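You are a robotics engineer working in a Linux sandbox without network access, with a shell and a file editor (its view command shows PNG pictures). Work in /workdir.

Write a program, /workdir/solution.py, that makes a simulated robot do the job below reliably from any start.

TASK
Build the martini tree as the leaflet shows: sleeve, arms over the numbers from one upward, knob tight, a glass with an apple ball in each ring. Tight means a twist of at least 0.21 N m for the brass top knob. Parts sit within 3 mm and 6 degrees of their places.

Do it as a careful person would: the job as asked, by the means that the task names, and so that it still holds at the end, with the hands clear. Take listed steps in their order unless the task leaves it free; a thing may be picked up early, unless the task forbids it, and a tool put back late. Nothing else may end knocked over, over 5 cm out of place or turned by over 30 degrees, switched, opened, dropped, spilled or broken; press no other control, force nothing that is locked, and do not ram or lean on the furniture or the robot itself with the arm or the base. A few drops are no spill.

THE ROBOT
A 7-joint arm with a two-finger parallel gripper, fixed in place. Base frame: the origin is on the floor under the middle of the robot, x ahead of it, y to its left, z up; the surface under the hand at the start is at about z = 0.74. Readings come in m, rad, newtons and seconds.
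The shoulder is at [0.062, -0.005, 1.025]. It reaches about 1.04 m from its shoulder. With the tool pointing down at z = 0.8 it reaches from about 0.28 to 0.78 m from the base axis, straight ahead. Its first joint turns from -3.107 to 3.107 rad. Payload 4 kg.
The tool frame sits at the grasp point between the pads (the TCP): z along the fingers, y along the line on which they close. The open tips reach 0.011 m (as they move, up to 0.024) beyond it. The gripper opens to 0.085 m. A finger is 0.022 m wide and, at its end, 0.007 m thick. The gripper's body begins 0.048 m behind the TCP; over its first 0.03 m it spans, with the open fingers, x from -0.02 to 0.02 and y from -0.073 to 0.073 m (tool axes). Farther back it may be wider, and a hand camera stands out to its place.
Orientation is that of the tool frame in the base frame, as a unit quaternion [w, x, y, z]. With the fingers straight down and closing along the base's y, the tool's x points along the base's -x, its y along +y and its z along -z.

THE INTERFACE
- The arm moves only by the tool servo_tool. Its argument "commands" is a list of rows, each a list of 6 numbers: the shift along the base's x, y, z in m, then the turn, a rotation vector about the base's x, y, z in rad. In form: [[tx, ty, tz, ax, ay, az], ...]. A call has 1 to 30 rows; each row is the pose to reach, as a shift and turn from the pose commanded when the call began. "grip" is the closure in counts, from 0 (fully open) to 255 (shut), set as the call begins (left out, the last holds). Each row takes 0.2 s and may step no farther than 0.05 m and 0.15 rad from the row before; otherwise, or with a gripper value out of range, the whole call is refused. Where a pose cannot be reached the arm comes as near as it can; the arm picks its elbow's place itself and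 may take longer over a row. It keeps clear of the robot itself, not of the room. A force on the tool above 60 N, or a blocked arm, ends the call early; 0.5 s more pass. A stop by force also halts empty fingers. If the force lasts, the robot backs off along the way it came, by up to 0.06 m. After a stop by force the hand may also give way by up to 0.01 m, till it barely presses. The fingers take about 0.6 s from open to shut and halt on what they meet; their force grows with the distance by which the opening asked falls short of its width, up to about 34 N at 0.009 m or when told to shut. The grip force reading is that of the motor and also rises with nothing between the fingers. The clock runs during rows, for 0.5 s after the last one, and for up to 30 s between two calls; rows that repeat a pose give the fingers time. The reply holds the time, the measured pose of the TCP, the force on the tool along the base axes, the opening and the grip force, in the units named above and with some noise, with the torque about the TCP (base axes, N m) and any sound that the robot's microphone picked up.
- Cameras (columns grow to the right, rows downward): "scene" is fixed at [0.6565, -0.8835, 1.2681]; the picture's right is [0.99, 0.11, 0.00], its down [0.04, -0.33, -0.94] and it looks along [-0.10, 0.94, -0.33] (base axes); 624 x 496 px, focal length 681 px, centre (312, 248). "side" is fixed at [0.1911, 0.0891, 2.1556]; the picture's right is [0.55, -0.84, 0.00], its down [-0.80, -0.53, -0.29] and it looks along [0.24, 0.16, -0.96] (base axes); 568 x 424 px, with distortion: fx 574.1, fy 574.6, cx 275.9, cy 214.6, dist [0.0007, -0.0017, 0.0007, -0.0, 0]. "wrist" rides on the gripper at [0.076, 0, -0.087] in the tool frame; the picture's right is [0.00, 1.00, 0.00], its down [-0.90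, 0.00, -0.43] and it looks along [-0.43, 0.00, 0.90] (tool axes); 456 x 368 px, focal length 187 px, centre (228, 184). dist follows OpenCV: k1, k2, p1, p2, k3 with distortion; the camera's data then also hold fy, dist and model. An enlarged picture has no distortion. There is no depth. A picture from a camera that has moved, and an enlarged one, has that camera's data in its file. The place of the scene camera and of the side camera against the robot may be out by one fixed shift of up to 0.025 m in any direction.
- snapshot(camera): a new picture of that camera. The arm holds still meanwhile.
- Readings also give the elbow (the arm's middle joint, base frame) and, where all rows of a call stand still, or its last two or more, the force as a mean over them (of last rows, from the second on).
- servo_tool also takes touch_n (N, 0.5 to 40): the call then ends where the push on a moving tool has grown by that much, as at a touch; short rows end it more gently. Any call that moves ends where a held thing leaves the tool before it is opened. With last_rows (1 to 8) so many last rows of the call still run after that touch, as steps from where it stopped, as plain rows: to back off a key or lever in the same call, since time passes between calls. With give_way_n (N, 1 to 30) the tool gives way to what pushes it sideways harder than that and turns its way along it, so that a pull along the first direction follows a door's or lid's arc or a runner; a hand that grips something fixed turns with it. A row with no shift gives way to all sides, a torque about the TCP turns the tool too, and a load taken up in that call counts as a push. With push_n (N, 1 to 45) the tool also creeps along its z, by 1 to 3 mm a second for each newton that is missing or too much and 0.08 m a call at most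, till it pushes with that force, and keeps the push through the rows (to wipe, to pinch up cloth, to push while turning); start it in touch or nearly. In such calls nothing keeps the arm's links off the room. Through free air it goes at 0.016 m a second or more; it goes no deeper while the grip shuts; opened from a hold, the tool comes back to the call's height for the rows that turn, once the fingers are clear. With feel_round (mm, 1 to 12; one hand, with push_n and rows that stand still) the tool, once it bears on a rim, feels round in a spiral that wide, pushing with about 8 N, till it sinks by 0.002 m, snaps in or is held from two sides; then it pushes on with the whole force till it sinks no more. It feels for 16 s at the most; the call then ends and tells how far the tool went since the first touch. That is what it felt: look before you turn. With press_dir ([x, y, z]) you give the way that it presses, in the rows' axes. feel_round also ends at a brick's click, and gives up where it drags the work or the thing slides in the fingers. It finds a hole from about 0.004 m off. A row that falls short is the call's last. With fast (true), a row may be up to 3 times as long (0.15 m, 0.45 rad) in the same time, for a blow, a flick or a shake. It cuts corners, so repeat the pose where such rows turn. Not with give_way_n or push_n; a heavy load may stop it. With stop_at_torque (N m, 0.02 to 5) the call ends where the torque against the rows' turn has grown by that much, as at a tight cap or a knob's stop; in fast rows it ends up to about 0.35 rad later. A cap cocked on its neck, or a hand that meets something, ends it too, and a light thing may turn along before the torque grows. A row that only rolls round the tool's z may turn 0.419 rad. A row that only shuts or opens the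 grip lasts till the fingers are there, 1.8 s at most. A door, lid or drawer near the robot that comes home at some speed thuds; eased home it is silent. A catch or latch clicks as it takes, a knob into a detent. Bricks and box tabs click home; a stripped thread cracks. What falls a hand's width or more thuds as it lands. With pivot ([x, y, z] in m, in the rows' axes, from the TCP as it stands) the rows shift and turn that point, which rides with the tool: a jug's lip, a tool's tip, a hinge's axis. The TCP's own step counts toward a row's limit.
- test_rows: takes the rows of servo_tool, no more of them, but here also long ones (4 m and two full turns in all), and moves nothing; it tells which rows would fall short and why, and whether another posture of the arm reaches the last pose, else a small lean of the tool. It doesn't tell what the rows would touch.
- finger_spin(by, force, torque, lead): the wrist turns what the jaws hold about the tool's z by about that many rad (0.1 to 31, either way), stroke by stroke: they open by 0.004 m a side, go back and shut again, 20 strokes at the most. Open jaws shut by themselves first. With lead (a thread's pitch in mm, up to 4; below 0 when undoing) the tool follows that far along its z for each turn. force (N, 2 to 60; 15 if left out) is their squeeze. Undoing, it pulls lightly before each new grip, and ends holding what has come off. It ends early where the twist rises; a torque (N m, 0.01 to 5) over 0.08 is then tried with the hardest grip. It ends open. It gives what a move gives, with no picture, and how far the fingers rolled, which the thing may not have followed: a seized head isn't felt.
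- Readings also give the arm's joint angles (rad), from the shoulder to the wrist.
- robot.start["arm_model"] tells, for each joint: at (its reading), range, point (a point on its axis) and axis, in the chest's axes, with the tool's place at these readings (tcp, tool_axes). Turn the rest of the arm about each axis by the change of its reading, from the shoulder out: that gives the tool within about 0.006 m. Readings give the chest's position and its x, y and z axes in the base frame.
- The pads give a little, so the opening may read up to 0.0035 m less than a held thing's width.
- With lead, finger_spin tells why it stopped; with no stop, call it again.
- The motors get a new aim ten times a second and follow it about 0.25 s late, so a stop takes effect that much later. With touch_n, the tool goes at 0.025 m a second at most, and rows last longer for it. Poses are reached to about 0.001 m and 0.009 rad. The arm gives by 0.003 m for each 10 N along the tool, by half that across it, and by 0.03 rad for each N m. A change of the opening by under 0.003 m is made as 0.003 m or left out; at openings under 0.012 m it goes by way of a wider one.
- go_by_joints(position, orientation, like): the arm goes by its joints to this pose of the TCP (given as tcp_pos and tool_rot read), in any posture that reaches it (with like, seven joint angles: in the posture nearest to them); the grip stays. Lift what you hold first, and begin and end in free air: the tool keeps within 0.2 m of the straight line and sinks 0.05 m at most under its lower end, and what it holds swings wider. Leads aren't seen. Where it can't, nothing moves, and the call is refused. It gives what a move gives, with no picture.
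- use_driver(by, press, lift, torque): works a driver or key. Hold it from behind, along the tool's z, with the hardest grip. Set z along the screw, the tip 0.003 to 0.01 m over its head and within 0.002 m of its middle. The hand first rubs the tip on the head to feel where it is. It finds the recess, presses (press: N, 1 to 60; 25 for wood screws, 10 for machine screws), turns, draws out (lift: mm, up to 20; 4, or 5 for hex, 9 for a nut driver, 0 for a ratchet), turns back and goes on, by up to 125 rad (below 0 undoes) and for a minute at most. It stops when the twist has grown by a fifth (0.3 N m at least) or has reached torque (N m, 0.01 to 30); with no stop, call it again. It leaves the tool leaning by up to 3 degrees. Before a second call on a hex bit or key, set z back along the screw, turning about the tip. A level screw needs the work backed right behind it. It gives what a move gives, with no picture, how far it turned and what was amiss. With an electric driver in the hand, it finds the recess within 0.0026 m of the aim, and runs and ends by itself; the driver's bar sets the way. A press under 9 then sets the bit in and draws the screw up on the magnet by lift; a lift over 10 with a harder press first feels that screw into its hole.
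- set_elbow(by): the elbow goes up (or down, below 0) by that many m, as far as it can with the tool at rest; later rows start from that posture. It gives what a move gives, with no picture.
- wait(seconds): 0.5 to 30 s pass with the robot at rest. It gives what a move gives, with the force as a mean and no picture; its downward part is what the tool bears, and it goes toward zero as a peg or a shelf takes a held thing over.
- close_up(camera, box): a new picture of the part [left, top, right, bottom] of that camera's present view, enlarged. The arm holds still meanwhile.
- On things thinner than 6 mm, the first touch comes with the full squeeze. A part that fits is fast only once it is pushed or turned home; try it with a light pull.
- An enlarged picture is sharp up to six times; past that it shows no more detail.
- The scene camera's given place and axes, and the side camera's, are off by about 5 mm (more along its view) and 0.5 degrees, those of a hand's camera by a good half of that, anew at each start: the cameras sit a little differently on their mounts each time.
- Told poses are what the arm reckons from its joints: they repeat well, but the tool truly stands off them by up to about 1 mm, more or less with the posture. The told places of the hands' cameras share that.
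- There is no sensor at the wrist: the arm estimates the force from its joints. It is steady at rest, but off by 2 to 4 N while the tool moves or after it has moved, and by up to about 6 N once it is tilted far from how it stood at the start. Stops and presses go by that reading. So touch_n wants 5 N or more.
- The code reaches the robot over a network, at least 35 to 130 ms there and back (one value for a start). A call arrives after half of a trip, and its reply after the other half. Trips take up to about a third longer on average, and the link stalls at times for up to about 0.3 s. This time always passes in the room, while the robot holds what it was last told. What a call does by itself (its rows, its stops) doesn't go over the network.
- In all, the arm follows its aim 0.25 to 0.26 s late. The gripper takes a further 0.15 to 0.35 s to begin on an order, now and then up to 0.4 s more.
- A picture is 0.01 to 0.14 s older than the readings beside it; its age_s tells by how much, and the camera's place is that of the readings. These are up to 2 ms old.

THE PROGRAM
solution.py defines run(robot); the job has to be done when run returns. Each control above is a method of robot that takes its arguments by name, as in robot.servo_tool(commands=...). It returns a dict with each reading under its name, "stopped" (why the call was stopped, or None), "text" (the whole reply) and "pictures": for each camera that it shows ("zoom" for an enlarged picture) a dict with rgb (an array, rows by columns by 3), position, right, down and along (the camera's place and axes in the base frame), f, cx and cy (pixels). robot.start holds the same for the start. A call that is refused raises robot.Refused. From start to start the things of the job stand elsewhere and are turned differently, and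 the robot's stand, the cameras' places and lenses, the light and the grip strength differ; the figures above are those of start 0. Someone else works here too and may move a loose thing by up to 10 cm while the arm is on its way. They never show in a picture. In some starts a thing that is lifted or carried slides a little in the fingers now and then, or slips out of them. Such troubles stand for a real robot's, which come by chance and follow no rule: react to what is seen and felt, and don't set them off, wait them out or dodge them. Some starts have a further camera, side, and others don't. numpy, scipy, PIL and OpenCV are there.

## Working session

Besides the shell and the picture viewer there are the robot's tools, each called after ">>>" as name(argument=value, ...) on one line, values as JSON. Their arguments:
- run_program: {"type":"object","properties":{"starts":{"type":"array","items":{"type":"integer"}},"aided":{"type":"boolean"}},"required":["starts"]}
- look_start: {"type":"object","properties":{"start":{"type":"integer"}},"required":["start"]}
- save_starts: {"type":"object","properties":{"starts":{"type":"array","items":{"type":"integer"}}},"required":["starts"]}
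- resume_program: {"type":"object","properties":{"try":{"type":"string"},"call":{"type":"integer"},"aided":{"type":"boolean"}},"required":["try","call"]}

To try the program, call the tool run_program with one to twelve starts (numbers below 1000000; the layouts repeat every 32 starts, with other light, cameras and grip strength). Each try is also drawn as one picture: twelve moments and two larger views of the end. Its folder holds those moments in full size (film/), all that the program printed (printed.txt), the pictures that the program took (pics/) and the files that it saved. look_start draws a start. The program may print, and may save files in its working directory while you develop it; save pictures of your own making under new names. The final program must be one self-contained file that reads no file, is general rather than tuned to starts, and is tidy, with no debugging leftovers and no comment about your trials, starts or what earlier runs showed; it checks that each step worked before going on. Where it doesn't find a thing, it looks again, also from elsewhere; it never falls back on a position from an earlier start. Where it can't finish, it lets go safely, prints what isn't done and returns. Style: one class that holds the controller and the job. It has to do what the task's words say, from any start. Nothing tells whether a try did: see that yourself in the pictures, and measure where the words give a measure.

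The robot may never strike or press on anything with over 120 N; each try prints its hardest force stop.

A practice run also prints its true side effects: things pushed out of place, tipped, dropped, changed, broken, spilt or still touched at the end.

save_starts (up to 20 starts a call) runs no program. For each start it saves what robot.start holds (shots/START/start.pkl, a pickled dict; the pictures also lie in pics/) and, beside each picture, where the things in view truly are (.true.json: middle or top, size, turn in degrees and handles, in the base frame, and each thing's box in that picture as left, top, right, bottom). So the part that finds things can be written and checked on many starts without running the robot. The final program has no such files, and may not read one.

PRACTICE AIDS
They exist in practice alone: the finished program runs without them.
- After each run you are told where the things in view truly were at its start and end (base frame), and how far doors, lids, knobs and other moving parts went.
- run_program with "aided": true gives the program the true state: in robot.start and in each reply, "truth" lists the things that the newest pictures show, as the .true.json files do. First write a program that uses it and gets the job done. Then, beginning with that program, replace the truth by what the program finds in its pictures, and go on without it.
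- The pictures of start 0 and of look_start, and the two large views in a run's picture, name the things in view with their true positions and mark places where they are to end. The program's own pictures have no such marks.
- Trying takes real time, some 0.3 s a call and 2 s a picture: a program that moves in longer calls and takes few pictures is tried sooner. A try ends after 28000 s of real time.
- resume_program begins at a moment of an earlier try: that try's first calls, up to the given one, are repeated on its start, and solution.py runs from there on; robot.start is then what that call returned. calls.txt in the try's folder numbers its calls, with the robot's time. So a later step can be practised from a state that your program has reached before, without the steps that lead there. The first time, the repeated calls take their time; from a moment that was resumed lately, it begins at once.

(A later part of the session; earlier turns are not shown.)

```bash
cd /workdir; sed -n 520,1000p solution.py
```

```text
            offsets.append(offset)
            weights.append(clear)
            scales.append(np.full(len(edges), max(0.45, reach * per_metre / 4)))
        rows, offsets, weights, scales = map(np.concatenate, (rows, offsets, weights, scales))
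        step = np.zeros(len(spread))
        for widen in (3, 2, 1, 1):
            robust = 0.15 * weights / (scales ** 2 + ((offsets - rows @ step) / widen) ** 2)
            step = np.linalg.solve(rows.T @ (robust[:, None] * rows) + np.diag(spread ** -2.0),
                                   rows.T @ (robust * offsets) - unknowns * spread ** -2.0)
        unknowns += step
    shown = [np.zeros(10)]
    for number, sight in enumerate(sights):
        _, pixels, normals, per_metre = drawn(number)
        along, across = (nearest_edges(sight[0], pixels, way, max(1.5, 0.0005 * per_metre))[1]
                         for way in (normals, normals[:, ::-1] * (-1, 1)))
        shown.append(along - across)
    return unknowns[:count], np.concatenate(shown).mean()


def fit(kind, expected, views, stages, others, start=np.zeros(6)):
    """Lays a part's outline on the views, in stages that each give the spread of shift and turn, and the reaches."""
    def frame_of(unknowns):
        return shifted(expected, unknowns[:3], unknowns[3:], carry(expected, PIVOT[kind] * UP))

    play = 0.0004 * any(norm(view.tool - views[0].tool) > 0.05 for view in views)
    spread, reaches = stages[-1]
    for spread, reaches in [*stages, (spread, (min(reaches) + 2 * play, min(reaches), 0.0005))]:
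        sights = [(view, visible_outline(view, kind, frame_of(start), others), frame_of, play) for view in views]
        start, score = adjust(sights, np.array(spread), reaches, start)
    return Record(pose=frame_of(start), score=score, expected=expected, change=start)


def best_fit(kind, expected, views, spread, reach, others):
    """The best fit near any of the expected poses, of which the first is the most likely.

    As a fit can catch on the wrong one of two close edges, it is tried in several ways and from several places.
    """
    def merit(found):
        return found.score - 0.004 * ((found.change / spread) ** 2).sum() - 0.08 * (found.expected is not first)

    first, *further = expected
    narrow, wide = (spread, (0.001, 0.0007)), (spread, np.geomspace(reach, 0.001, 5))
    untilted = np.minimum(spread, (1, 1, 1, 0.001, 0.001, 1)), wide[1]
    ways = [(first, [narrow]), (first, [untilted, narrow])] + [(frame, [wide, narrow]) for frame in (first, *further)]
    best = max((fit(kind, frame, views, stages, others) for frame, stages in ways), key=merit)
    ring = heading(np.arange(6) * 60 * DEG)
    shifts = np.vstack([0.0016 * ring, 0.003 * UP, -0.003 * UP]) @ views[0].camera[:3, :3].T
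    hops = np.c_[shifts, 0 * shifts]
    if kind == "glass" and spread[3] > 0.05:  # its rim stands out, but its tilt shows only in faint edges
        tilts = np.vstack([0.05 * ring, 0.12 * ring]) @ first[:3, :3].T
        hops = np.r_[hops, np.c_[np.cross((RIM - GLASS_WAIST) * first[:3, 2], tilts), tilts]]
    for _ in range(5):
        rivals = [fit(kind, best.expected, views, [narrow], others, best.change + hop) for hop in hops]
        before, best = best, max([best] + rivals, key=merit)
        if merit(best) < merit(before) + 0.01:
            break
    return best


def resting_poses(kind, ways):
    """The poses of a part that lies on level ground in one of these ways, with its middle over the origin."""
    poses = []
    for roll, pitch, count in ways:
        lying = turn("y", pitch * DEG) @ turn("x", roll * DEG) @ pose(-np.array(MIDDLE[kind]))
        lying[2, 3] -= carry(lying, cloud(kind))[:, 2].min()
        poses.extend(turn("z", 2 * np.pi * np.arange(count) / count) @ lying)
    return np.array(poses)


def scan(kind, rests, spots, views):
    """For each spot on the ground and each resting pose, how well the part would suit the views there."""
    scores, counts = np.zeros((len(spots), len(rests)), np.float32), np.full((len(spots), 1), 0.3, np.float32)
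    size = 0.042 if kind in ("glass", "sleeve") else 0.07  # within a patch all spots share one perspective
    _, patches = np.unique(np.c_[np.floor(spots[:, :2] / size), spots[:, 2]], axis=0, return_inverse=True)
    lift = np.median(rests[:, 2] @ np.r_[MIDDLE[kind], 1]) * UP
    for view in views:
        seen = in_sight(view, spots + lift, border=15, margin=0.004)
        planes = view.planes = edge_planes(view) if view.planes is None else view.planes
        strides = np.array([1, planes.shape[2], planes[0].size])
        for patch in np.unique(patches[seen]):
            members = np.flatnonzero(seen & (patches == patch))
            centre = spots[members].mean(0)
            looks = np.rint(4 * unit(view.camera[:3, 3] - centre - lift) @ rests[:, :3, :3]).astype(int)
            edges = np.array([sketch(kind, *look) for look in looks.tolist()])
            edges = (edges.reshape(len(rests), -1, 3) @ np.swapaxes(rests[:, :3, :3], 1, 2)).reshape(edges.shape)
            edges[..., :3] += rests[:, None, :3, 3] + centre
            pixels, normals = normals_of(view, edges)
            offsets = np.rint((pixels - project(view, centre + lift)) / 2).clip(1 - MARGIN, MARGIN - 1)
            directions = np.rint(np.arctan2(normals[..., 1], normals[..., 0]) * 8 / np.pi) % 8
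            steps = (np.dstack([offsets, directions]) @ strides).astype(np.int32)
            origins = ((np.rint(project(view, spots[members] + lift) / 2) + MARGIN) @ strides[:2]).astype(np.int32)
            totals = planes.take(steps.T[:, :, None] + origins).sum(0, dtype=np.int16)
            scores[members] += totals.T / (100 * len(steps.T))
            counts[members] += 1
    scores /= counts
    return scores


def grid(centre, half, step, height=TABLE):
    """Rows and columns of points in a level square."""
    across = np.arange(-half, half, step)
    return np.dstack(np.broadcast_arrays(centre[0] + across[None], centre[1] + across[:, None], height))


def oblong(centre, outward, depth, width):
    """Points in a level oblong that reaches so far outward and so far sideways from its centre, both ways."""
    offsets = list(product(np.linspace(-depth, depth, 9), np.linspace(-width, width, 15)))
    return centre + np.array(offsets) @ (outward, np.cross(UP, outward))


def colours(views, points):
    """The median colour of points over the views that show them; nan where none does."""
    flat = points.reshape(-1, 3)
    layers, counts = np.full((len(views),) + flat.shape, np.nan, np.float32), np.zeros(len(flat), int)
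    for layer, view in zip(layers, views):
        seen = in_sight(view, flat, margin=0.003)
        layer[seen] = sample(view.image, project(view, points)).reshape(-1, 3)[seen]
        counts += seen
    layers.sort(0)
    return layers[[(counts - 1) // 2, counts // 2], np.arange(len(flat))].mean(0).reshape(points.shape)


def dark_disc(view):
    """The pose of the base, but for fifths of a turn, from a disc darker than all around it."""
    points = grid(view.camera[:3, 3], 0.7, 0.004, TABLE + DISC)
    light = np.log(colours([view], points).mean(2) + 10)
    contrasts = []
    for x, y, _ in heading(np.arange(24) * 15 * DEG):
        inner, outer = (np.roll(light, (-round(y * cells), -round(x * cells)), (0, 1)) for cells in (17, 22))
        contrasts.append(np.nan_to_num(outer - inner, nan=-0.3).clip(-0.3, 0.5))
    contrast = cv2.GaussianBlur(np.mean(contrasts, 0), (0, 0), 1) * (norm(points[..., :2], axis=2) > 0.25)
    if contrast.max() < 0.33:
        raise Mishap("saw no dark disc")
    return turned_to_marks(pose(points.reshape(-1, 3)[contrast.argmax()] - DISC * UP), [view], roughly_known=False)


def turned_to_marks(base, views, roughly_known=True):
    """The pose of the base, turned so that its five marks lie on the light lines, if the views show those clearly."""
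    angles = np.arange(-144, 1296) * DEG / 4
    points = carry(base, np.linspace(0.022, 0.039, 12)[:, None, None] * heading(angles) + DISC * UP)
    light = np.log([colours([view], points).mean(2) + 10 for view in views])
    ridges = np.nan_to_num(light - np.maximum(np.roll(light, 24, 2), np.roll(light, -24, 2))).clip(0, 0.6)
    ridges = gaussian_filter1d(ridges.sum(0).reshape(-1, 288).mean(0), 3, mode="wrap")
    if roughly_known:  # the bright edge of an arm can pass for one mark, so a wide turn needs more of them
        ridges = ridges * np.where(abs(angles[:288]) < 3 * DEG, 1, 0.35) - 0.12
    return base @ turn("z", angles[ridges.argmax()] * (ridges.max() > 0))


def calibrate(base, views):
    """The pose of the base and the error of the camera's told place that suit the views best, and the score."""
    def seen_from(view, unknowns):
        camera = view.told @ shifted(error, unknowns[6:9], unknowns[9:])
        return view.camera @ inv(camera) @ shifted(base, unknowns[:3], unknowns[3:6])

    error = np.eye(4)
    spread = np.array([0.01, 0.01, 0.0006, 0.0003, 0.0003, 0.1] + [0.004] * 3 + [0.006] * 3)
    for reaches in ((0.012, 0.008, 0.006, 0.004, 0.003, 0.002), (0.003, 0.002, 0.001, 0.0005)):
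        sights = [(view, visible_outline(view, "base", base), partial(seen_from, view), 0.0005) for view in views]
        found, score = adjust(sights, spread, reaches)
        base, error = shifted(base, found[:3], found[3:6]), shifted(error, found[6:9], found[9:])
        for view in views:
            view.camera = view.told @ error
    return base, error, score


def finger_offset(views):
    """Where the views show the fingers, as a shift from the told tool frame."""
    fits = []
    for start in 0.0015 * np.array(list(product((-1, 0, 1), (-1, 0, 1), (0,)))):
        sights = [(view, pad_edges(view.opening), lambda shift, view=view: view.tool @ pose(start + shift), 0)
                  for view in views]
        shift, score = adjust(sights, np.full(3, 0.002), (0.002, 0.0015, 0.001, 0.001, 0.0005, 0.0005))
        fits.append((score, start + shift))
    return max(fits, key=lambda found: found[0])[1]


def read_numbers(base, views):
    """The angles in the base's frame at which the numbers one to five stand, and how sure that is."""
    def standard(patch):
        patch = cv2.GaussianBlur(np.nan_to_num(patch, nan=np.nanmedian(patch)), (0, 0), 1.5)
        return unit((patch - patch.mean()).ravel())

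    bitmaps = np.float32([[[mark == "#" for mark in row] for row in digit.split()] for digit in DIGITS])
    digits = [standard(np.pad(cv2.resize(bitmap, (30, 44)), ((4, 4), (7, 7)))) for bitmap in bitmaps]
    square = np.dstack(np.broadcast_arrays(-np.arange(-25.5, 26)[:, None], -np.arange(-21.5, 22), 0)) * 0.0005
    angles, readings = 72 * DEG * np.arange(5), []
    for upward in 36 * DEG * np.arange(10):
        squares = np.vstack([carry(base @ pose(0.056 * heading(angle) + DISC * UP) @ turn("z", upward), square)
                             for angle in angles])
        patches = [standard(patch) for patch in np.split(colours(views, squares).mean(2), 5)]
        likeness = np.array(digits) @ np.array(patches).T
        numbers, places = linear_sum_assignment(likeness, maximize=True)
        readings.append((likeness[numbers, places].mean(), angles[places]))
    return max(readings, key=lambda reading: reading[0])[::-1]


def chroma(colour, grey):
    """How much redder than green and how much yellower than blue a colour is, compared with a grey."""
    red, green, blue = np.moveaxis(np.log((colour + 4) / (grey + 4)), -1, 0)
    return red - green, green - blue


def table_grey(views, base):
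    """The colour of the table round the base."""
    around = colours(views, carry(base, np.linspace(0.08, 0.095, 4)[:, None, None] * heading(np.arange(90) * 4 * DEG)))
    return np.nanmedian(around.reshape(-1, 3), axis=0)


def find_boards(views, base):
    """The two wooden boards next to the base."""
    points = grid(base[:3, 3], 0.6, 0.003, TABLE + BOARD)
    redder, yellower = chroma(colours(views, points), table_grey(views, base))
    wood = cv2.morphologyEx(((redder > -0.05) & (yellower > 0.22)).astype(np.uint8), cv2.MORPH_CLOSE, np.ones((3, 3)))
    cv2.drawContours(wood, cv2.findContours(wood, cv2.RETR_EXTERNAL, cv2.CHAIN_APPROX_SIMPLE)[0], -1, 1, cv2.FILLED)
    wood = cv2.morphologyEx(wood, cv2.MORPH_OPEN, cv2.getStructuringElement(cv2.MORPH_ELLIPSE, (27, 27)))
    boards = []
    for contour in cv2.findContours(wood, cv2.RETR_EXTERNAL, cv2.CHAIN_APPROX_NONE)[0]:
        border = points[contour[:, 0, 1], contour[:, 0, 0]]
        centre, size, angle = cv2.minAreaRect(border[:, :2].astype(np.float32))
        if 0.1 < min(size) < 0.3 and 0.2 < max(size) < 0.5:
            frame = pose([*centre, TABLE]) @ turn("z", angle * DEG)
            border = carry(inv(frame), border)[:, :2]
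            nearest = np.c_[size / np.float64(-2) - border, border - size / np.float64(2)].argmax(1)
            low, high = np.reshape([np.median(border[nearest == side, side % 2]) for side in range(4)], (2, 2))
            boards.append(Record(pose=frame @ pose([*(low + high) / 2, 0]), half=(high - low) / 2 + 0.002))
    return sorted(boards, key=lambda board: norm(board.pose[:3, 3] - base[:3, 3]))[:2]


def find_table(views, base, boards):
    """The outline of as much of the table as the views show."""
    points = grid(base[:3, 3], 0.9, 0.008)
    plain = abs(sum(chroma(colours(views, points), table_grey(views, base)))) < 0.08
    plain |= norm(points - base[:3, 3], axis=2) < 0.12
    for board in boards:
        plain |= (abs(carry(inv(board.pose), points)[..., :2]) < board.half + 0.03).all(2)
    _, parts = cv2.connectedComponents(cv2.morphologyEx(plain.astype(np.uint8), cv2.MORPH_OPEN, np.ones((5, 5))))
    return cv2.convexHull(points[parts == parts[len(parts) // 2, len(parts) // 2], :2].astype(np.float32))[:, 0]


def within(border, points, margin=0.0):
    """Whether points lie over the convex hull of a border, farther inside than the margin."""
    sides = ConvexHull(border[:, :2]).equations
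    return (points[:, :2] @ sides[:, :2].T + sides[:, 2]).max(1) < -margin


def fence(table):
    """Points that wall in the space over the table and between it and the robot."""
    posts = np.vstack([table, 0.3 * heading(np.arange(12) * 30 * DEG)[:, :2]])
    posts = posts[ConvexHull(posts).vertices]
    posts = np.vstack([np.linspace(a, b, int(norm(a - b) / 0.025) + 2) for a, b in zip(posts, np.roll(posts, 1, 0))])
    posts = posts[norm(posts, axis=1) > 0.33]
    return np.vstack([np.c_[posts, np.full(len(posts), height)] for height in np.arange(TABLE, 1.6, 0.03)])


def busy(views, points):
    """Whether most of the views that show a point, and two at least, show some edge near it."""
    edged, shown = np.zeros((2, len(points)))
    for view in views:
        density = cv2.blur((norm(view.edges, axis=2) > 2 * view.noise).astype(np.float32), (41, 41))
        seen = in_sight(view, points, margin=0.003)
        columns, rows = project(view, points[seen]).astype(int).T
        edged[seen] += density[rows, columns] > 0.02
        shown += seen
    return (shown > 1) & (edged > 0.6 * shown)


def bare_table(views, base, table, grey):
    """Points on the table, each with its distance from the nearest place that is not bare."""
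    points = grid(base[:3, 3], 0.7, 0.01)
    flat = points.reshape(-1, 3)
    bare = (abs(chroma(colours(views, points), grey)[0]) < 0.05).ravel() & ~busy(views, flat) & within(table, flat)
    room = 0.01 * cv2.distanceTransform(bare.reshape(points.shape[:2]).astype(np.uint8), cv2.DIST_L2, 5) + 0.01
    return np.c_[flat, room.ravel()][bare]


def has_its_colour(kind, colour, grey):
    """Tells a knob and a ball from other round things of their size."""
    redder, yellower = chroma(colour, grey)
    return {"knob": (redder > 0) & (yellower > 0.38), "ball": redder < 0.085}.get(kind, True)


def search(kind, tries, views, spots, known, ways, thorough):
    """Fits of a part at its likeliest spots, apart from the known things; the best first.

    At each spot it tries the likeliest way to lie; a thorough search tries the other ways as well.
    """
    rests = resting_poses(kind, ways)
    axes = rests[:, :3, [0 if kind == "arm" else 2, 2]]
    scores, found = scan(kind, rests, spots, views), []
    while len(found) < tries and scores.max(initial=0) > 0.15:
        spot, rest = np.unravel_index(scores.argmax(), scores.shape)
        alike = norm(axes - axes[rest], axis=1).max(1) < (0.5 if thorough else np.inf)
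        scores[np.ix_(norm(spots - spots[spot], axis=1) < (0.03 if thorough else 0.012), alike)] = 0
        thing = Record(kind=kind, pose=pose(spots[spot]) @ rests[rest])
        on_top = Record(kind=kind, pose=pose(0.012 * UP) @ thing.pose)  # it may rest in part on a known thing
        if not any(overlap(thing, other) and overlap(on_top, other) for other in known):
            for reaches in ((0.005, 0.004, 0.003, 0.002), (0.002, 0.001)):
                fitted = fit(kind, thing.pose, views, [([0.003] * 3 + [0.15] * 3, reaches)], known)
                thing.pose, thing.score = fitted.pose, fitted.score
            found.append(thing)
    return sorted(found, key=lambda thing: -thing.score)


def features_of(view):
    """The place of a view's camera, the rays to its features and their looks; searched in strips, to save memory."""
    light, pixels, looks = cv2.cvtColor(view.image, cv2.COLOR_RGB2GRAY), [], []
    for left in range(0, light.shape[1], 456):
        keys, described = cv2.SIFT_create(1100).detectAndCompute(light[:, left:left + 480], None)
        pixels += [(key.pt[0] + left, key.pt[1]) for key in keys]
        looks += list(described) if keys else []
    rays = np.c_[(np.reshape(pixels, (-1, 2)) - view.centre) / view.focal, np.ones(len(pixels))]
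    return view.camera[:3, 3], unit(rays @ view.camera[:3, :3].T), np.array(looks)


def matched_points(views):
    """Points in space where features of two views match and their rays meet."""
    matcher, found = cv2.BFMatcher(), [np.zeros((0, 3))]
    features = [seen for seen in map(features_of, views) if len(seen[1]) > 2]
    for (eye, rays, looks), (other_eye, other_rays, other_looks) in combinations(features, 2):
        pairs = [(best.queryIdx, best.trainIdx) for best, second in matcher.knnMatch(looks, other_looks, k=2)
                 if best.distance < 0.8 * second.distance]
        if pairs:
            first, second = rays[[pair[0] for pair in pairs]], other_rays[[pair[1] for pair in pairs]]
            across = np.cross(first, second)
            depth = (np.cross(other_eye - eye, second) * across).sum(1) / ((across ** 2).sum(1) + 1e-9)
            good = (abs(unit(across) @ (other_eye - eye)) < 0.002) & (norm(across, axis=1) > 0.15) & (depth > 0.1)
            found.append(eye + depth[good, None] * first[good])
    return np.vstack(found)


def find_leaflets(views, random):
    """Points that cover the leaning leaflets and close off the room behind them."""
    points = matched_points(views)
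    points = points[(points[:, 2] > TABLE + 0.02) & (points[:, 2] < TABLE + 0.4)]
    covers = []
    while len(points) > 25:
        picks = points[random.integers(len(points), size=(1500, 3))]
        normals = unit(np.cross(picks[:, 1] - picks[:, 0], picks[:, 2] - picks[:, 0]))
        near = abs(normals @ points.T - (normals * picks[:, 0]).sum(1)[:, None]) < 0.003
        near &= (cdist(picks.mean(1), points) < 0.35) & (abs(abs(normals[:, 2:]) - 0.5) < 0.35)
        sheet = points[near[near.sum(1).argmax()]]
        points = points[~near[near.sum(1).argmax()]]
        sheet = sheet[cKDTree(sheet).query(sheet, 6)[0][:, -1] < 0.04]
        if len(sheet) < 25:
            break
        centre = sheet.mean(0)
        _, spreads, axes = np.linalg.svd(sheet - centre, full_matrices=False)
        if spreads[1] < 0.025 * np.sqrt(len(sheet)):
            continue
        sideways = unit(np.cross(axes[2], UP))
        upward = np.cross(sideways, axes[2])
        left, right = np.sort((sheet - centre) @ sideways)[[0, -1]]
        top = max(((sheet - centre) @ upward).max() + 0.03, (TABLE + 0.28 - centre[2]) / upward[2])
        lengths = np.arange((TABLE - centre[2]) / upward[2], top, 0.008)
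        widths = np.arange(left - 0.028, right + 0.032, 0.008)
        face = centre + widths[:, None, None] * sideways + lengths[:, None] * upward
        rim = np.vstack([face[0], face[-1], face[:, -1]])[::2]
        covers.append(np.vstack([*face, *np.linspace(rim, rim * (1, 1, 0) + TABLE * UP, 14)]))
    return covers


# ------------------------------------------------------------------------------------------- grips

# Where a part may be held: height on its axis, width there, depth behind the fingertips, and cost.
HOLDS = {"sleeve": [(0.052, 0.028, 0.009, 0), (0.052, 0.028, 0.0045, 0.3), (0.035, 0.028, 0.0045, 0.8)],
         "arm": [(0.0235, 0.028, 0.009, 0), (0.0235, 0.028, 0.0045, 1), (0.012, 0.028, 0.0045, 2)],
         "knob": [(0.022, 0.030, 0.009, 0), (0.022, 0.030, 0.004, 0.3), (0.006, 0.024, 0.004, 1.5)],
         "glass": [(RIM, 0.056, 0.008, 0), (0.026, 0.006, 0.0045, 4)],
         "ball": [(0, 0.022, 0.0035, 0), (0, 0.022, 0.002, 1)]}
END_HOLDS = {"sleeve": [(0.035, 0.070, 0.0045, 3)], "arm": [(0.014, 0.028, 0.0045, 3)],  # by their two ends
             "knob": [(0.0175, 0.035, 0.0045, 3)]}
# The cost of leaning the tool from that axis by so many degrees; above zero the camera comes towards the axis.
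LEANS = {"sleeve": {-72: 2.5, -48: 1.5, -36: 1.5, 0: 2.5, 36: 1.2, 48: 0.6, 60: 0, 72: 1, 84: 2.5},
         "arm": {-60: 2.5, -36: 1.5, -24: 1.5, 0: 0.6, 36: 0, 48: 0.1, 60: 0.6, 72: 2.5},
         "knob": {-72: 2, -48: 1, 0: 0, 48: 0.5, 72: 2},
         "glass": {-60: 2.5, 0: 0, 24: 0.2, 48: 0.6, 60: 1.2, 84: 2.5},
         "ball": {-48: 2.4, 0: 0, 48: 2}}
SQUEEZE = {"sleeve": OPEN, "arm": OPEN, "knob": OPEN, "glass": 0.0075, "ball": 0.004}  # asked for, under the width
SLACK = {"sleeve": 0.011, "arm": 0.011, "knob": 0.011, "glass": 0.012, "ball": 0.008}  # to come to a part or leave it
# How far the hand stands back to look past a held part at its seat; the first is best, the others are for tight places.
ASIDES = {"sleeve": [0.045], "arm": [0.048], "knob": [0.08], "glass": [0.06, 0.03, 0], "ball": [0]}
LIFT = 0.08  # how far the hand comes straight to a part, and takes it off
RETREAT = {"sleeve": 0.07, "arm": 0.07, "knob": 0.04, "glass": 0.07, "ball": 0.07}  # from a part that was let go
AROUND = turn("z", np.arange(24) * 15 * DEG)
PLAY = turn("z", np.array([0, -2.5, 2.5]) * DEG)  # how an arm may stand on the rod
END_FOR_END = pose(SLEEVE * UP) @ turn("x", np.pi)


def holds(thing, leans):
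    """The tool poses in a thing's frame at which it can be gripped from above, with widths and costs."""
    ways = [(hold, turn("x", np.array([90, -90]) * DEG)) for hold in END_HOLDS.get(thing.kind, [])]
    upward = thing.pose[2]
    ways += [(hold, turn("z", np.arctan2(upward[1], upward[0])) @ AROUND) for hold in HOLDS[thing.kind]]
    rows = []
    for ((height, width, depth, cost), closings), lean in product(ways, leans):
        tools = pose(height * UP) @ closings @ turn("y", lean * DEG) @ POINT_DOWN
        if thing.kind == "sleeve":
            tools = np.concatenate([tools, END_FOR_END @ tools])
        rising, sideways, downward = (upward @ tools)[:, :3].T
        by_the_corner = 0.007 * rising[:, None] * (depth < 0.005) * (1, 0, 0)  # keeps a leaning pad off the table
        tools = tools @ pose(by_the_corner + (depth - fingertip(width)) * UP)
        costs = cost + np.interp(lean, *zip(*LEANS[thing.kind].items())) + 4 * abs(sideways)
        rows += [(tools[i], width, costs[i]) for i in np.flatnonzero((abs(sideways) < 0.6) & (downward < -0.2))]
    return rows


def in_hand(kind, grip):
    """The pose of a part in the tool frame; a ball has no turn of its own and takes that of the hand."""
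    return pose(grip[:3, 3], POINT_DOWN[:3, :3]) if kind == "ball" else grip


def likeness_of(kind, frame):
    """A key that is the same for all poses of a part that cannot be told apart."""
    return tuple(frame[:3, 2 * (kind != "arm"):3].round(2).ravel()) + tuple(carry(frame, MIDDLE[kind]).round(3))


def suits(goal, seats, grip):
    """For each seat, whether a grip has the fingers close on a level line there and lean no more than they may."""
    tools = seats @ inv(grip)
    of_use = goal.ways is not ON_ITS_RING or grip[2, 2] > -0.1  # only an arm that is held from below needs turning over
    return (abs(tools[:, 2, 1]) < 0.25) & (tools[:, 2, 2] < -np.cos(goal.lean)) & of_use


def swinging_down(frames):
    """For arms that stand on their rings: the shifts of the hub, step by step, as it swings down round the tip."""
    spokes = frames[:, :3, :3] @ (-RING_AT - RING_OUTER, 0, HUB / 2)
    angles = np.linspace(np.arcsin(unit(spokes)[:, 2:]), 14 * DEG, 5)
    return pose(norm(spokes[0]) * (np.cos(angles) * unit(spokes * (1, 1, 0)) + np.sin(angles) * UP) - spokes)


def lifted(frames, height):
    return pose(height * UP) @ frames


def ways_off(tool):
    """Directions in which to come to a part and lift it, with costs: as steep as the fingers allow, or along them."""
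    closing, along = tool[:3, 1], tool[:3, 2]
    return [(unit(UP - closing * closing[2]), 0)] + [(-along, 2)] * bool(along[2] > -0.9)


def between(path, step=0.016):
    """Poses at short steps along a path that does not turn."""
    legs = zip(path, path[1:])
    return np.concatenate([np.linspace(start, end, 2 + int(norm(end - start) / step)) for start, end in legs])


class MartiniTreeBuilder:
    """The controller and the job."""

    def __init__(self, robot):
        self.robot = robot
        self.tool_error = np.eye(4)  # where the fingers are in the told tool frame
        self.lag = np.zeros(6)       # how far the tool stands off the pose that was commanded
        self.read(robot.start)
        self.lens = robot.start["pictures"]["wrist"]
        self.eye_in_hand = inv(self.tool) @ self.told_camera(self.lens)  # the hand camera in the tool frame
        self.mount_error = np.eye(4)  # its true pose in its told frame
        self.base = None
        self.numbers = None  # angles of the numbers one to five in the base's frame
        self.disc = None     # the base in the scene camera's picture; None while its place is in doubt
        self.loose = []      # the parts that lie about
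        self.mounted = []    # the parts on the tree, each with its seat in the base's frame
        self.held = None     # the part in the hand, with its grip: its pose in the tool frame
        self.in_doubt = True  # whether parts may lie elsewhere than thought
        self.reviewed = False  # whether the tree has been looked over since it was last worked on
        self.tight = False   # whether the knob has been felt to be tight
        self.setbacks = 0    # how often things went wrong since the last part was mounted
        self.mendings = 0    # how often a part on the tree was taken hold of again
        self.way_out = None  # a free tool pose that a straight move leads back to
        self.boards, self.table, self.grey, self.bare = [], None, None, None
        self.fixtures = np.zeros((0, 3))
        self.random = np.random.default_rng(0)

    # ------------------------------------------------------------------------------------- moving

    def read(self, reply):
        """Takes over the readings of a reply and tells why the call was stopped, if it was."""
        self.reply = reply
        axes = Rotation.from_quat(np.roll(reply["tool_rot"], -1)).as_matrix()
        self.tool = pose(reply["tcp_pos"], axes) @ self.tool_error
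        self.joints = np.array(reply["joint angles"])
```

```bash
cd /workdir; sed -n 1000,1490p solution.py
```

```text
        self.joints = np.array(reply["joint angles"])
        self.opening = reply["gripper_width"]
        return reply["stopped"]

    def slide(self, target, step=0.02, touch=None):
        """Moves the tool straight to a pose, or to a touch of so many newtons; tells why it was stopped, if it was."""
        change = difference(self.tool, target) - self.lag
        count = int(np.clip(np.ceil(max(norm(change[:3]) / step, norm(change[3:]) / 0.08)), 1, 29))
        shares = np.r_[np.arange(1, count + 1) / count, 1]
        stopped = self.read(self.robot.servo_tool(commands=np.outer(shares, change).tolist(),
                                                  **{"touch_n": touch} if touch else {}))
        miss = difference(self.tool, target)
        self.lag = 0.7 * miss * (not stopped and norm(miss[:3]) < 0.002 and norm(miss[3:]) < 0.02)
        return stopped

    def move(self, target, **options):
        """Moves the tool straight to a pose where nothing should be in its way."""
        if self.slide(target, **options):
            raise Mishap(self.reply["stopped"])

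    def set_opening(self, width):
        counts = int(np.clip(round((0.0851 - width) / 0.000333), 0, 255))
        self.read(self.robot.servo_tool(commands=[[0.0] * 6], grip=counts))

    def holding(self):
        """Whether the fingers still press on the held part."""
        return self.reply["grip_force"] > 2 and self.opening > 0.6 * self.held.width

    def tree(self):
        """The base and all that is on it."""
        for thing in self.mounted:
            thing.pose = self.base.pose @ thing.seat
        return [self.base] + self.mounted if self.base else []

    def obstacles(self, things=None, points=None):
        """A search tree over these things, or all that stand about, and these points, or the room's."""
        things = self.tree() + self.loose if things is None else things
        if points is None:  # a board's corner can reach under a finger whose own corners are all clear
            tips = [carry(board.pose, [*product(*zip(-board.half, board.half), [BOARD])]) for board in self.boards]
            points = np.vstack([self.fixtures, *tips])
        return search_tree(b"".join(thing.pose.tobytes() for thing in things), tuple(thing.kind for thing in things),
                           np.asarray(points).tobytes())

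    def round_the_rod(self):
        """A search tree over the space in which the rod may stand if someone has just moved the base."""
        points = np.vstack([grid((0, 0), 0.1, 0.025, height) for height in np.linspace(0, ROD_TOP, 8)]).reshape(-1, 3)
        return self.obstacles([], carry(self.base.pose, points[norm(points[:, :2], axis=1) < 0.1]))

    def ground(self, points):
        """Height of the table, the board or the base's disc under points."""
        heights = np.full(len(points), TABLE)
        for board in self.boards:
            heights[(abs(carry(inv(board.pose), points)[:, :2]) < board.half).all(1)] = TABLE + BOARD
        heights[norm(points[:, :2] - self.base.pose[:2, 3], axis=1) < 0.075] = TABLE + DISC
        return heights

    def headroom(self, tools, opening):
        """How far the hand keeps above the table, and above the boards with their rings and pegs."""
        points = (hand_corners(opening) @ np.swapaxes(np.array(tools)[:, :3], 1, 2)).reshape(-1, 3)
        if self.table is None or self.disc is None:
            return points[:, 2].min() - TABLE - 0.3  # anything may stand anywhere
        ground = self.ground(points)
        return (points[:, 2] - ground - 0.0025 * (ground > TABLE)).min()

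    @staticmethod
    def clearance(tools, opening, obstacles, enough=0.03):
        """The least distance from the hand to the obstacles."""
        corners = hand_corners(opening)[:, :3]
        low, high, least = corners.min(0) - enough, corners.max(0) + enough, enough
        for tool in tools:
            points = carry(inv(tool), obstacles.data[obstacles.query_ball_point(carry(tool, -0.16 * UP), 0.25)])
            points = points[((points > low) & (points < high)).all(1)]
            least = min(least, hand_distance(points, opening).min(initial=enough))
            if least <= 0:
                break
        return least

    @staticmethod
    def elbow_room(joints, obstacles):
        """How far the middle line of the forearm keeps from the surroundings, as far as that matters."""
        elbow, wrist, _ = forward(joints)
        points = np.linspace(elbow, wrist, 6).reshape(-1, 3)
        return min(points[:, 2].min() - TABLE, obstacles.query(points, distance_upper_bound=0.1)[0].min())

    def hop(self, joints, tool, splits=3):
        """Goes by the joints to a posture and its tool pose, in shorter stages where the robot refuses."""
        orientation = np.roll(Rotation.from_matrix(tool[:3, :3]).as_quat(), 1)
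        try:
            reply = self.robot.go_by_joints(position=tool[:3, 3].tolist(), orientation=orientation.tolist(),
                                            like=joints.tolist())
        except self.robot.Refused as refusal:
            if not splits:
                if mast_distance(joints) > mast_distance(self.joints):  # only the servo leads away from the mast
                    self.slide(tool, touch=10)
                raise NoWay("the robot refused a route") from refusal
            halfway = (self.joints + joints) / 2
            self.hop(halfway, forward(halfway)[2], splits - 1)
            self.hop(joints, tool, splits - 1)
        else:
            if self.read(reply):
                raise Mishap(reply["stopped"])

    def travel(self, tool, joints):
        """Takes the arm to a tool pose and posture by joint moves that keep clear of everything."""
        self.way_out = None
        route = next(self.free_routes(self.joints, joints, self.obstacles()), None)
        if route is None:
            raise NoWay("found no free route")
        for stop in route[1:-1]:
            self.hop(stop, forward(stop)[2])
        self.watch_base()
        self.hop(joints, tool @ inv(self.tool_error))
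        self.read(self.robot.wait(seconds=0.5))
        self.lag = np.zeros(6)

    def free_routes(self, start, goal, obstacles):
        """Those routes on which the arm, the hand and its load touch nothing."""
        def room(tool):
            least = min(self.clearance([tool], self.opening, obstacles), 0.6 * self.headroom([tool], self.opening))
            if self.held:
                load = carry(tool @ self.held.grip, cloud(self.held.kind)[::3])
                least = min(least, obstacles.query(load, distance_upper_bound=0.03)[0].min(),
                            0.6 * (load[:, 2] - self.ground(load)).min())
            return least

        ends = forward([start, goal])[2]
        margins = [min(room(end) * 0.8, room(end) - 0.002) for end in ends]
        from_mast = min(0.062, mast_distance([start, goal]).min() - 0.005)
        from_things = min(FOREARM, self.elbow_room([start, goal], obstacles) - 0.005)

        def free(first, second, growth, most, berth):
            q = np.linspace(first, second, 3 + int((abs(second - first) @ [8, 8, 6, 6, 4, 4, 2]) * 4))
            tools = forward(q)[2]
            places = tools[:, :3, 3]
            off_line = norm(places - np.linspace(places[0], places[-1], len(q)), axis=1).max()
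            if off_line > 0.17 or places[:, 2].min() < min(places[[0, -1], 2]) - 0.04:
                return False
            passing = norm(places[:, None, :2] - ends[:, :2, 3], axis=2).min(1) > 0.04
            if berth and self.base and self.clearance(tools[passing], self.opening, self.round_the_rod()) < 0.02:
                return False
            needed = np.min([margin + growth * norm(places - end[:3, 3], axis=1)
                             for margin, end in zip(margins, ends)], 0).clip(None, most)
            return (mast_distance(q).min() > from_mast and self.elbow_room(q, obstacles) > from_things
                    and all(room(tools[i]) >= needed[i] for i in np.argsort(places[:, 2])))

        for strictness, tries in (((0.2, 0.028, True), 0), ((0.2, 0.028, False), 0), ((0.05, 0.016, False), 20),
                                  ((0.02, 0.008, False), 60)):
            for route in self.routes(start, goal, tries):
                if all(free(*leg, *strictness) for leg in zip(route, route[1:])):
                    yield route

    def routes(self, start, goal, tries):
        """Lists of postures from start to goal, the simple and low ones first, and at last some random tries."""
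        def raised(q, height, aside=(0, 0)):
            wrist = forward(q)[1] + (*aside, height) - SHOULDER_AT
            wrist *= min(1, 0.71 / norm(wrist))
            tool = shifted(forward(q)[2], wrist + SHOULDER_AT - forward(q)[1])
            options = inverse(tool).clip(0.1 - JOINT_LIMITS, JOINT_LIMITS - 0.1)
            return options[abs(options - q).sum(1).argmin()]

        yield [start, goal]
        for height in (0.0, 0.06, 0.12, 0.2, 0.3):
            yield [start, raised((start + goal) / 2, height), goal]
            if height:
                first, last = raised(start, height), raised(goal, height)
                yield [start, first, goal]
                yield [start, last, goal]
                yield [start, first, last, goal]
                yield [start, first, raised((first + last) / 2, 0.03), last, goal]
        for spread in np.resize((0, 0.06), tries):
            first, last = (raised(q, self.random.uniform(0.03, 0.3), self.random.normal(0, spread, 2))
                           for q in (start, goal))
            detour = np.linspace(first, last, 4)[1:3] + self.random.normal(0, 0.2, (2, 7))
            yield [start, first, *(raised(q, 0.05) for q in detour), last, goal]

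    # ------------------------------------------------------------------------------------ looking

    @staticmethod
    def told_camera(picture):
        axes = np.column_stack([picture["right"], picture["down"], picture["along"]])
        return pose(picture["position"], Rotation.from_matrix(axes).as_matrix())

    def make_view(self, picture):
        image, told = picture["rgb"].clip(0, 255).astype(np.uint8), self.told_camera(picture)
        edges, noise = edge_field(picture["rgb"].astype(np.float32))
        return Record(image=image, edges=edges, noise=noise, planes=None, told=told, camera=told @ self.mount_error,
                      focal=picture["f"], centre=np.array([picture["cx"], picture["cy"]]) - 0.5,
                      tool=self.tool, opening=self.opening)

    def enlarge(self, box):
        return self.robot.close_up(camera="wrist", box=[int(round(edge)) for edge in box])["pictures"]["zoom"]

    def pixel_shares(self, camera, points):
        """Where points lie in the picture of the hand camera at this pose, as shares of its width and height."""
        size = np.array(self.lens["rgb"].shape[1::-1])
        return project(Record(camera=camera, focal=self.lens["f"], centre=size / 2), points) / size

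    def close_up(self, points, border=0.01):
        """An enlarged view that holds these points and a border round them."""
        camera, size = self.tool @ self.eye_in_hand, np.array(self.lens["rgb"].shape[1::-1])
        shares = self.pixel_shares(camera, points).clip(0, 1)
        border = border * self.lens["f"] / size / norm(points - camera[:3, 3], axis=1).min()
        extent = np.clip((np.ptp(shares, axis=0) + 2 * border).max(), 1 / 6, 1)
        corner = ((shares.min(0) + shares.max(0) - extent) / 2).clip(0, 1 - extent)
        return self.make_view(self.enlarge(np.r_[corner * size, (corner + extent) * size]))

    def panorama(self, zoom=3):
        """One large view, put together from enlarged pictures of all that the fingers leave free."""
        height, width = self.lens["rgb"].shape[:2]
        rows = int(np.ceil(0.6 * zoom))
        image = np.zeros((rows * height - zoom, zoom * width, 3), np.float32)
        whole = {"f": zoom * self.lens["f"], "cx": zoom * self.lens["cx"], "cy": zoom * self.lens["cy"]}
        for column, row in product(range(zoom), range(rows)):
            tile = self.enlarge(np.array([column, row, column + 1, row + 1]) * [width, height, width, height] / zoom)
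            scale = whole["f"] / tile["f"]
            warp = np.array([[scale, 0, whole["cx"] - 0.5 - scale * (tile["cx"] - 0.5)],
                             [0, scale, whole["cy"] - 0.5 - scale * (tile["cy"] - 0.5)]])
            part = cv2.warpAffine(tile["rgb"], warp, image.shape[1::-1], flags=cv2.INTER_CUBIC,
                                  borderMode=cv2.BORDER_REPLICATE).astype(np.float32)
            top, left = row * height, column * width
            if column or row:  # each picture has its own exposure
                seam = np.s_[top:top + height, left - 1] if column else np.s_[top - 1, :width]
                part *= np.median((image[seam] + 1) / (part[seam] + 1))
            image[top:top + height, left:left + width] = part[top:top + height, left:left + width]
        return self.make_view({**tile, **whole, "rgb": image})

    def go_to_see(self, point, offset, wanted):
        """Aims the camera at a point from about this offset, so that most of the wanted points are in view."""
        inward = unit((SHOULDER_AT - point) * (1, 1, 0))
        tools, costs = [], []
        pulls = (-0.45, -0.3, -0.15, 0, 0.15, 0.3, 0.5, 0.75, 1)
        for pull, scale, roll in product(pulls, (0.85, 1, 1.2, 1.5), np.arange(12) * 30 * DEG):
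            eye = point + scale * norm(offset) * unit(unit(offset) + pull * inward)
            ray = unit(point - eye)
            right = unit(np.cross(np.cross(ray, heading(roll)), ray))
            camera = pose(eye, np.column_stack([right, np.cross(ray, right), ray])) @ turn("x", -18 * DEG)
            tools.append(camera @ inv(self.eye_in_hand))
            shares = self.pixel_shares(camera, wanted)
            unseen = ((shares < 0.03) | (shares > (0.97, 0.62))).any(1).mean()
            costs.append(4 * abs(pull) + 6 * abs(scale - 1) + 12 * unseen)
        joints, effort = postures(np.array(tools)[:, None], self.joints)
        obstacles = self.obstacles()
        usable = (i for i in np.argsort(effort + costs) if np.isfinite(effort[i])
                  and self.clearance([tools[i]], self.opening, obstacles) > 0.025
                  and self.headroom([tools[i]], self.opening) > 0.03
                  and self.elbow_room(joints[i], obstacles) > FOREARM)
        for i in islice(usable, 6):
            with suppress(NoWay):
                self.travel(tools[i], joints[i, 0])
                return
        raise NoWay("found no place to look from")

    def all_but(self, thing):
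        """The things that may hide this one."""
        in_the_hand = [Record(kind=self.held.kind, pose=self.tool @ self.held.grip)] if self.held else []
        return without(self.tree() + self.loose, thing) + in_the_hand * (self.held is not thing)

    def is_gone(self, thing, views, *spreads, **more):
        """Measures a thing that the views should show well; tells whether they show that it is not there."""
        shown = sum(len(visible_outline(view, thing.kind, thing.pose, self.all_but(thing))) for view in views)
        return shown > 25 and not self.measure(thing, views, *spreads, **more) and thing.score < 0.6 * SURE[thing.kind]

    def measure(self, thing, views, shift=0.002, tilt=0.03, yaw=0.05, reach=0.004, guesses=None):
        """Fits a thing to views, near where it is thought to be or near a guess; tells whether it is there."""
        spread = np.r_[np.broadcast_to(shift, 3), tilt, tilt, yaw]
        expected = [thing.pose] if guesses is None else guesses
        found = best_fit(thing.kind, expected, views, spread, reach, self.all_but(thing))
        thing.score = found.score
        if thing.score > 0.8 * SURE[thing.kind]:
            thing.pose, thing.seat = found.pose, inv(self.base.pose) @ found.pose
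        return thing.score > 0.8 * SURE[thing.kind]

    def find_base(self):
        """Looks for the base from high up."""
        self.slide(lifted(self.tool, max(0, TABLE + 0.38 - self.tool[2, 3])), touch=10 if self.base else None)
        for azimuth in (22, -20, 55, 0, -55, 40):
            with suppress(Mishap):
                outward = heading(azimuth * DEG)
                aim = 0.56 * outward + TABLE * UP
                self.go_to_see(aim, 0.52 * UP - 0.04 * outward, oblong(aim, outward, 0.22, 0.42))
                overview = self.panorama(2)
                self.study_base(dark_disc(overview))
                self.boards = self.boards or find_boards([overview], self.base.pose)
                self.watch_base(anew=True)
                return
        raise Mishap("did not find the base")

    def from_three_sides(self, centre, points):
        """Views of points from three places high over a centre."""
        views = []
        for angle in (-100, 0, 100):
            side = carry(turn("z", angle * DEG), unit(centre * (-1, -1, 0)))
            self.go_to_see(centre + 0.05 * UP, 0.12 * side + 0.4 * UP, points[::len(points) // 50])
            views.append(self.close_up(points))
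        return views

    def study_base(self, frame):
        """Measures the base and reads its numbers."""
        views = self.from_three_sides(frame[:3, 3], carry(frame, cloud("base")))
        frame, _, score = calibrate(frame, views)
        frame = turned_to_marks(frame, views)
        numbers, likeness = read_numbers(frame, views)
        if min(score / SURE["base"], likeness / 0.6) < (0.6 if self.mounted else 1):
            raise Mishap("that is not the base")
        self.base, self.numbers = Record(kind="base", pose=frame @ turn("z", numbers[0])), numbers - numbers[0]

    def watch_base(self, anew=False):
        """Makes sure by the scene camera, unless the arm is in its way, that the base has not been moved."""
        if not (anew or self.disc):
            return
        picture = self.robot.snapshot(camera="scene")["pictures"]["scene"]
        light = cv2.GaussianBlur(picture["rgb"].mean(2, dtype=np.float32), (0, 0), 1.5)
        eye = Record(camera=self.told_camera(picture), focal=picture["f"], centre=(picture["cx"], picture["cy"]))
        if anew:
            rim = project(eye, carry(self.base.pose, circle(0.075, DISC / 2)[:, :3]))
            size = np.ptp(rim, axis=0).astype(int)
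            darkest = cv2.minMaxLoc(cv2.getRectSubPix(cv2.blur(light, size), (51, 51), rim.mean(0)))[2]
            centre = rim.mean(0) + darkest - 25
            self.disc = Record(centre=centre, size=size + 16, patch=cv2.getRectSubPix(light, size + 16, centre))
        window = cv2.getRectSubPix(light, self.disc.size + (160, 100), self.disc.centre)
        likeness = cv2.matchTemplate(window, self.disc.patch, cv2.TM_CCOEFF_NORMED)
        elbow, wrist, tool = forward(self.joints)
        arm = project(eye, np.vstack([np.linspace(elbow, wrist, 8), np.linspace(wrist, tool[:3, 3], 8)]))
        hidden = (abs(arm - self.disc.centre) < self.disc.size / 2 + 0.4 * self.disc.size[0]).all(1).any()
        if not hidden and likeness.max() > max(0.68, likeness[49:52, 78:83].max() + 0.08):
            self.disc = None
            raise Mishap("the base has been moved")

    def survey(self):
        """Takes stock of the parts on the tree and those that lie about; looks a second time if some are missing."""
        found, of_the_tree = [], [] if self.table is None else self.review_tree()
        for breadth, strictness in ((1, 1), (1.1, 0.8)):
            if any(self.missing(kind, found) for kind in KIT):
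                views = self.look_over_table(breadth)
                if self.table is None:
                    self.get_bearings(views)
                new = self.take_stock(views + of_the_tree, found, strictness)
                self.loose = found + new
                for thing in new:
                    if thing.score < 0.8 and (thing.kind in ("arm", "knob") or self.setbacks > 3):
                        self.look_closer(thing, views)
                found = self.loose
        self.in_doubt = False

    def look_closer(self, thing, earlier):
        """Settles by close views from three sides which way round a part lies, and whether it is one at all."""
        spots = grid(middle(thing), 0.025, 0.0027).reshape(-1, 3)
        spots[:, 2] = self.ground(spots)
        ways = USUAL[thing.kind] + UNUSUAL.get(thing.kind, [])
        rivals = search(thing.kind, 14, earlier, spots, self.all_but(thing), ways, thorough=True)
        with suppress(NoWay):
            views = self.from_three_sides(middle(thing), surface(thing))
            if self.is_gone(thing, views, 0.003, 0.1, 0.1, guesses=[one.pose for one in [thing] + rivals]):
                self.loose = without(self.loose, thing)

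    def missing(self, kind, found):
        return KIT[kind] - sum(thing.kind == kind for thing in self.mounted + found + [self.held] if thing)

    def look_over_table(self, breadth):
        """Views from several places of the table round the base and the boards; a breadth over one takes in more."""
        if len(self.boards) == 2:
            first, second = (board.pose[:3, 3] - BOARD * UP for board in self.boards)
            centre, outward = (first + second) / 2, unit(np.cross(first - second, UP))
        else:
            centre, outward = self.base.pose[:3, 3], unit(self.base.pose[:3, 3] * (1, 1, 0))
        outward *= np.sign(outward @ centre)
        along = np.cross(UP, outward)
        along *= np.sign(along @ (self.tool[:3, 3] - centre) + 1e-6)
        wanted, views = oblong(centre, outward, 0.26 * breadth, 0.52 * breadth), []
        for aside, back in (*product((0.33, 0, -0.33), [0.2]), *product((-0.38, -0.15, 0.15, 0.38), [0.03])):
            with suppress(NoWay):
                aim = centre + self.random.normal((breadth * aside, 0.02), 0.02) @ (along, outward)
                self.go_to_see(aim, 0.46 * UP - back * outward, wanted[abs((wanted - aim) @ along) < 0.35])
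                views.append(self.panorama())
        for aside in (0.13, 0, -0.13) if self.table is None else ():  # for what stands at the back
            with suppress(NoWay):
                aim = centre + 0.28 * outward + 0.1 * UP
                wanted = np.vstack([oblong(aim + height * UP, outward, 0.06, 0.35) for height in (-0.1, 0.18)])
                self.go_to_see(aim, 0.38 * UP - 0.42 * outward + aside * along, wanted)
                views.append(self.panorama(2))
        if len(views) < 3:
            raise Mishap("saw too little of the table")
        return views

    def get_bearings(self, views):
        """Finds the true places of the camera and of the fingers on the hand, and the fixed things in the room."""
        frame, self.mount_error, _ = calibrate(self.base.pose, views)
        self.base.pose = turned_to_marks(frame, views)
        leaflets = find_leaflets(views, self.random)
        if not leaflets and self.setbacks < 2:
            raise Mishap("did not see where the leaflet stands")
        fingers = [self.close_up(carry(self.tool, pad[:, :3]), 0.009) for pad in np.split(pad_edges(self.opening), 2)]
        self.tool_error = pose(finger_offset(fingers))
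        self.read(self.reply)
        self.eye_in_hand = inv(self.tool) @ fingers[0].camera
        self.grey, self.boards = table_grey(views, self.base.pose), find_boards(views, self.base.pose)
        self.table = find_table(views, self.base.pose, self.boards)
        self.fixtures = np.vstack(leaflets + [fence(self.table)])
        self.bare = bare_table(views, self.base.pose, self.table, self.grey)

    def take_stock(self, views, found, strictness):
        """Those of the parts not found so far that the views show."""
        spots = grid(self.base.pose[:3, 3], 0.62, 0.0027).reshape(-1, 3)
        spots = spots[within(self.table, spots, -0.02) & (norm(spots[:, :2], axis=1) < 1.0)]
        spots = spots[cKDTree(self.fixtures[:, :2]).query(spots[:, :2], distance_upper_bound=0.007)[0] > 0.007]
        spots = spots[busy(views, spots + 0.02 * UP)]
        spots[:, 2] = self.ground(spots)
        brassy = spots[has_its_colour("knob", colours(views, spots + 0.015 * UP), self.grey)]
        known = self.tree() + found
        new = [thing for thing in without(self.loose, *found)  # the search can pass over a faint glass
               if thing.kind == "glass" and self.setbacks < 3
               and self.measure(thing, views, tilt=0.02) and thing.score > SURE["glass"]]
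        for (ways, thorough), kind in product(((USUAL, False), (UNUSUAL, False), (USUAL, True)), KIT):
            if kind in ways and self.missing(kind, found + new):
                places, tries = brassy if kind == "knob" else spots, 2 * self.missing(kind, found + new) + 10
                for thing in search(kind, tries * (1 + 2 * thorough), views, places, known + new, ways[kind], thorough):
                    colour = np.nanmedian(colours(views, middle(thing) + 0.4 * cloud("ball")), axis=0)
                    if (self.missing(kind, found + new) and thing.score > strictness * SURE[kind]
                            and has_its_colour(kind, colour, self.grey)
                            and not any(overlap(thing, other) for other in known + new)):
                        new.append(thing)
        return new

    # ----------------------------------------------------------------------------------- planning

    def undone(self):
        done = [(thing.kind, thing.number) for thing in self.mounted]
        return [step for step in STEPS if step not in done]

    def part_on_tree(self, kind, number):
        return next(thing for thing in self.mounted if thing.kind == kind and thing.number == number)

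    def seats(self, kind, number):
        """The poses in the base's frame, all equally good, in which a part may be let go on the tree."""
        if kind == "sleeve":
            return np.array([pose(DISC * UP) @ turn("z", angle) @ end
                             for angle in self.numbers for end in (np.eye(4), END_FOR_END)])
        if kind == "arm":
            return pose((DISC + SLEEVE + number * HUB) * UP) @ turn("z", self.numbers[[number]])
        if kind == "knob":
            return pose(ROD_TOP * UP) @ AROUND
        if kind == "glass":
            ring = carry(self.part_on_tree("arm", number).seat, (RING_AT, 0, RING_TOP))
            return pose(ring - GLASS_WAIST * UP) @ AROUND
        mouth = carry(self.part_on_tree("glass", number).seat, RIM * UP)
        return np.array([pose(mouth + (0.006 + abs(lean) * 0.0003) * UP) @ around @ turn("y", lean * DEG)
                         for lean in (0, 15, 30, -15, -30) for around in AROUND])

    def goal(self, kind, number):
        """A part's seats on the tree, how far over and beside them the hand stops to look, and how far it may lean."""
        rise = {"sleeve": ROD_TOP - DISC + 0.02, "arm": ROD_TOP - DISC - SLEEVE - number * HUB + 0.02,
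                "knob": 0.03, "glass": GLASS_WAIST + 0.025, "ball": 0.04}[kind]
        hosts = [self.part_on_tree(host, number) for host in {"glass": ["arm"], "ball": ["arm", "glass"]}.get(kind, [])]
        return Record(seats=self.seats(kind, number), rise=rise, asides=ASIDES[kind], hosts=hosts, number=number,
                      lean={"knob": 0.1, "arm": 1.7}.get(kind, 1.25), ways=None, then=None, least_costs={})

    def parking(self, kind, then=None, ways=PARKED):
        """Seats on the bare table where a part can be set down for a new grip; they lead on to a goal, if given."""
        reach = norm((cloud(kind) - MIDDLE[kind]), axis=1).max() + 0.015
        spots = self.bare[self.bare[:, 3] > reach, :3]
        spots = spots[norm(spots - self.base.pose[:3, 3], axis=1) > CROWN + reach]
        others = self.obstacles(self.tree() + [thing for thing in self.loose if thing.kind != kind])
        room = others.query(spots + 0.02 * UP, distance_upper_bound=0.2)[0].clip(0, reach + 0.08)
        merit = room - 0.6 * abs(norm(spots[:, :2], axis=1) - 0.52) + self.random.normal(0, 0.003, len(spots))
        merit[room < reach] = -np.inf
        seats = []
        for _ in range(3):
            if np.isfinite(merit.max(initial=-np.inf)):
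                spot = spots[merit.argmax()]
                merit[norm(spots - spot, axis=1) < 0.12] = -np.inf
                seats.extend(inv(self.base.pose) @ pose(spot) @ resting_poses(kind, ways[kind]))
        seats = np.reshape(seats, (-1, 1, 4, 4)) @ (AROUND[:1] if kind == "arm" else AROUND)
        return Record(seats=seats.reshape(-1, 4, 4), rise=0.06, asides=[0], hosts=[], lean=1.25,
                      ways=ways, then=then, least_costs={}, verdicts={})

    def leads_on(self, kind, seat, goal):
        """Whether a part that is parked in this seat, or a little beside it, can be taken on to where it belongs."""
        key = likeness_of(kind, seat)
        if key not in goal.verdicts:
            parked = self.base.pose @ seat
            places = (shifted(parked, aside * unit(parked[:3, 3] * (1, 1, 0))) for aside in (0.02, -0.02))
            goal.verdicts[key] = all(self.plan_pick(Record(kind=kind, pose=place), goal.then, enough=1)
                                     for place in places)
        return goal.verdicts[key]

    def whim(self, count):
        """Random costs that grow with the setbacks, so that what went wrong is not done the same way again."""
        return self.random.uniform(0, np.clip(self.setbacks - 1, 0, 4), count)

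    def tightness(self, thing, width, path, joints, near, far):
        """The cost of a path for how close the hand comes to the things far, that it has no business with."""
```

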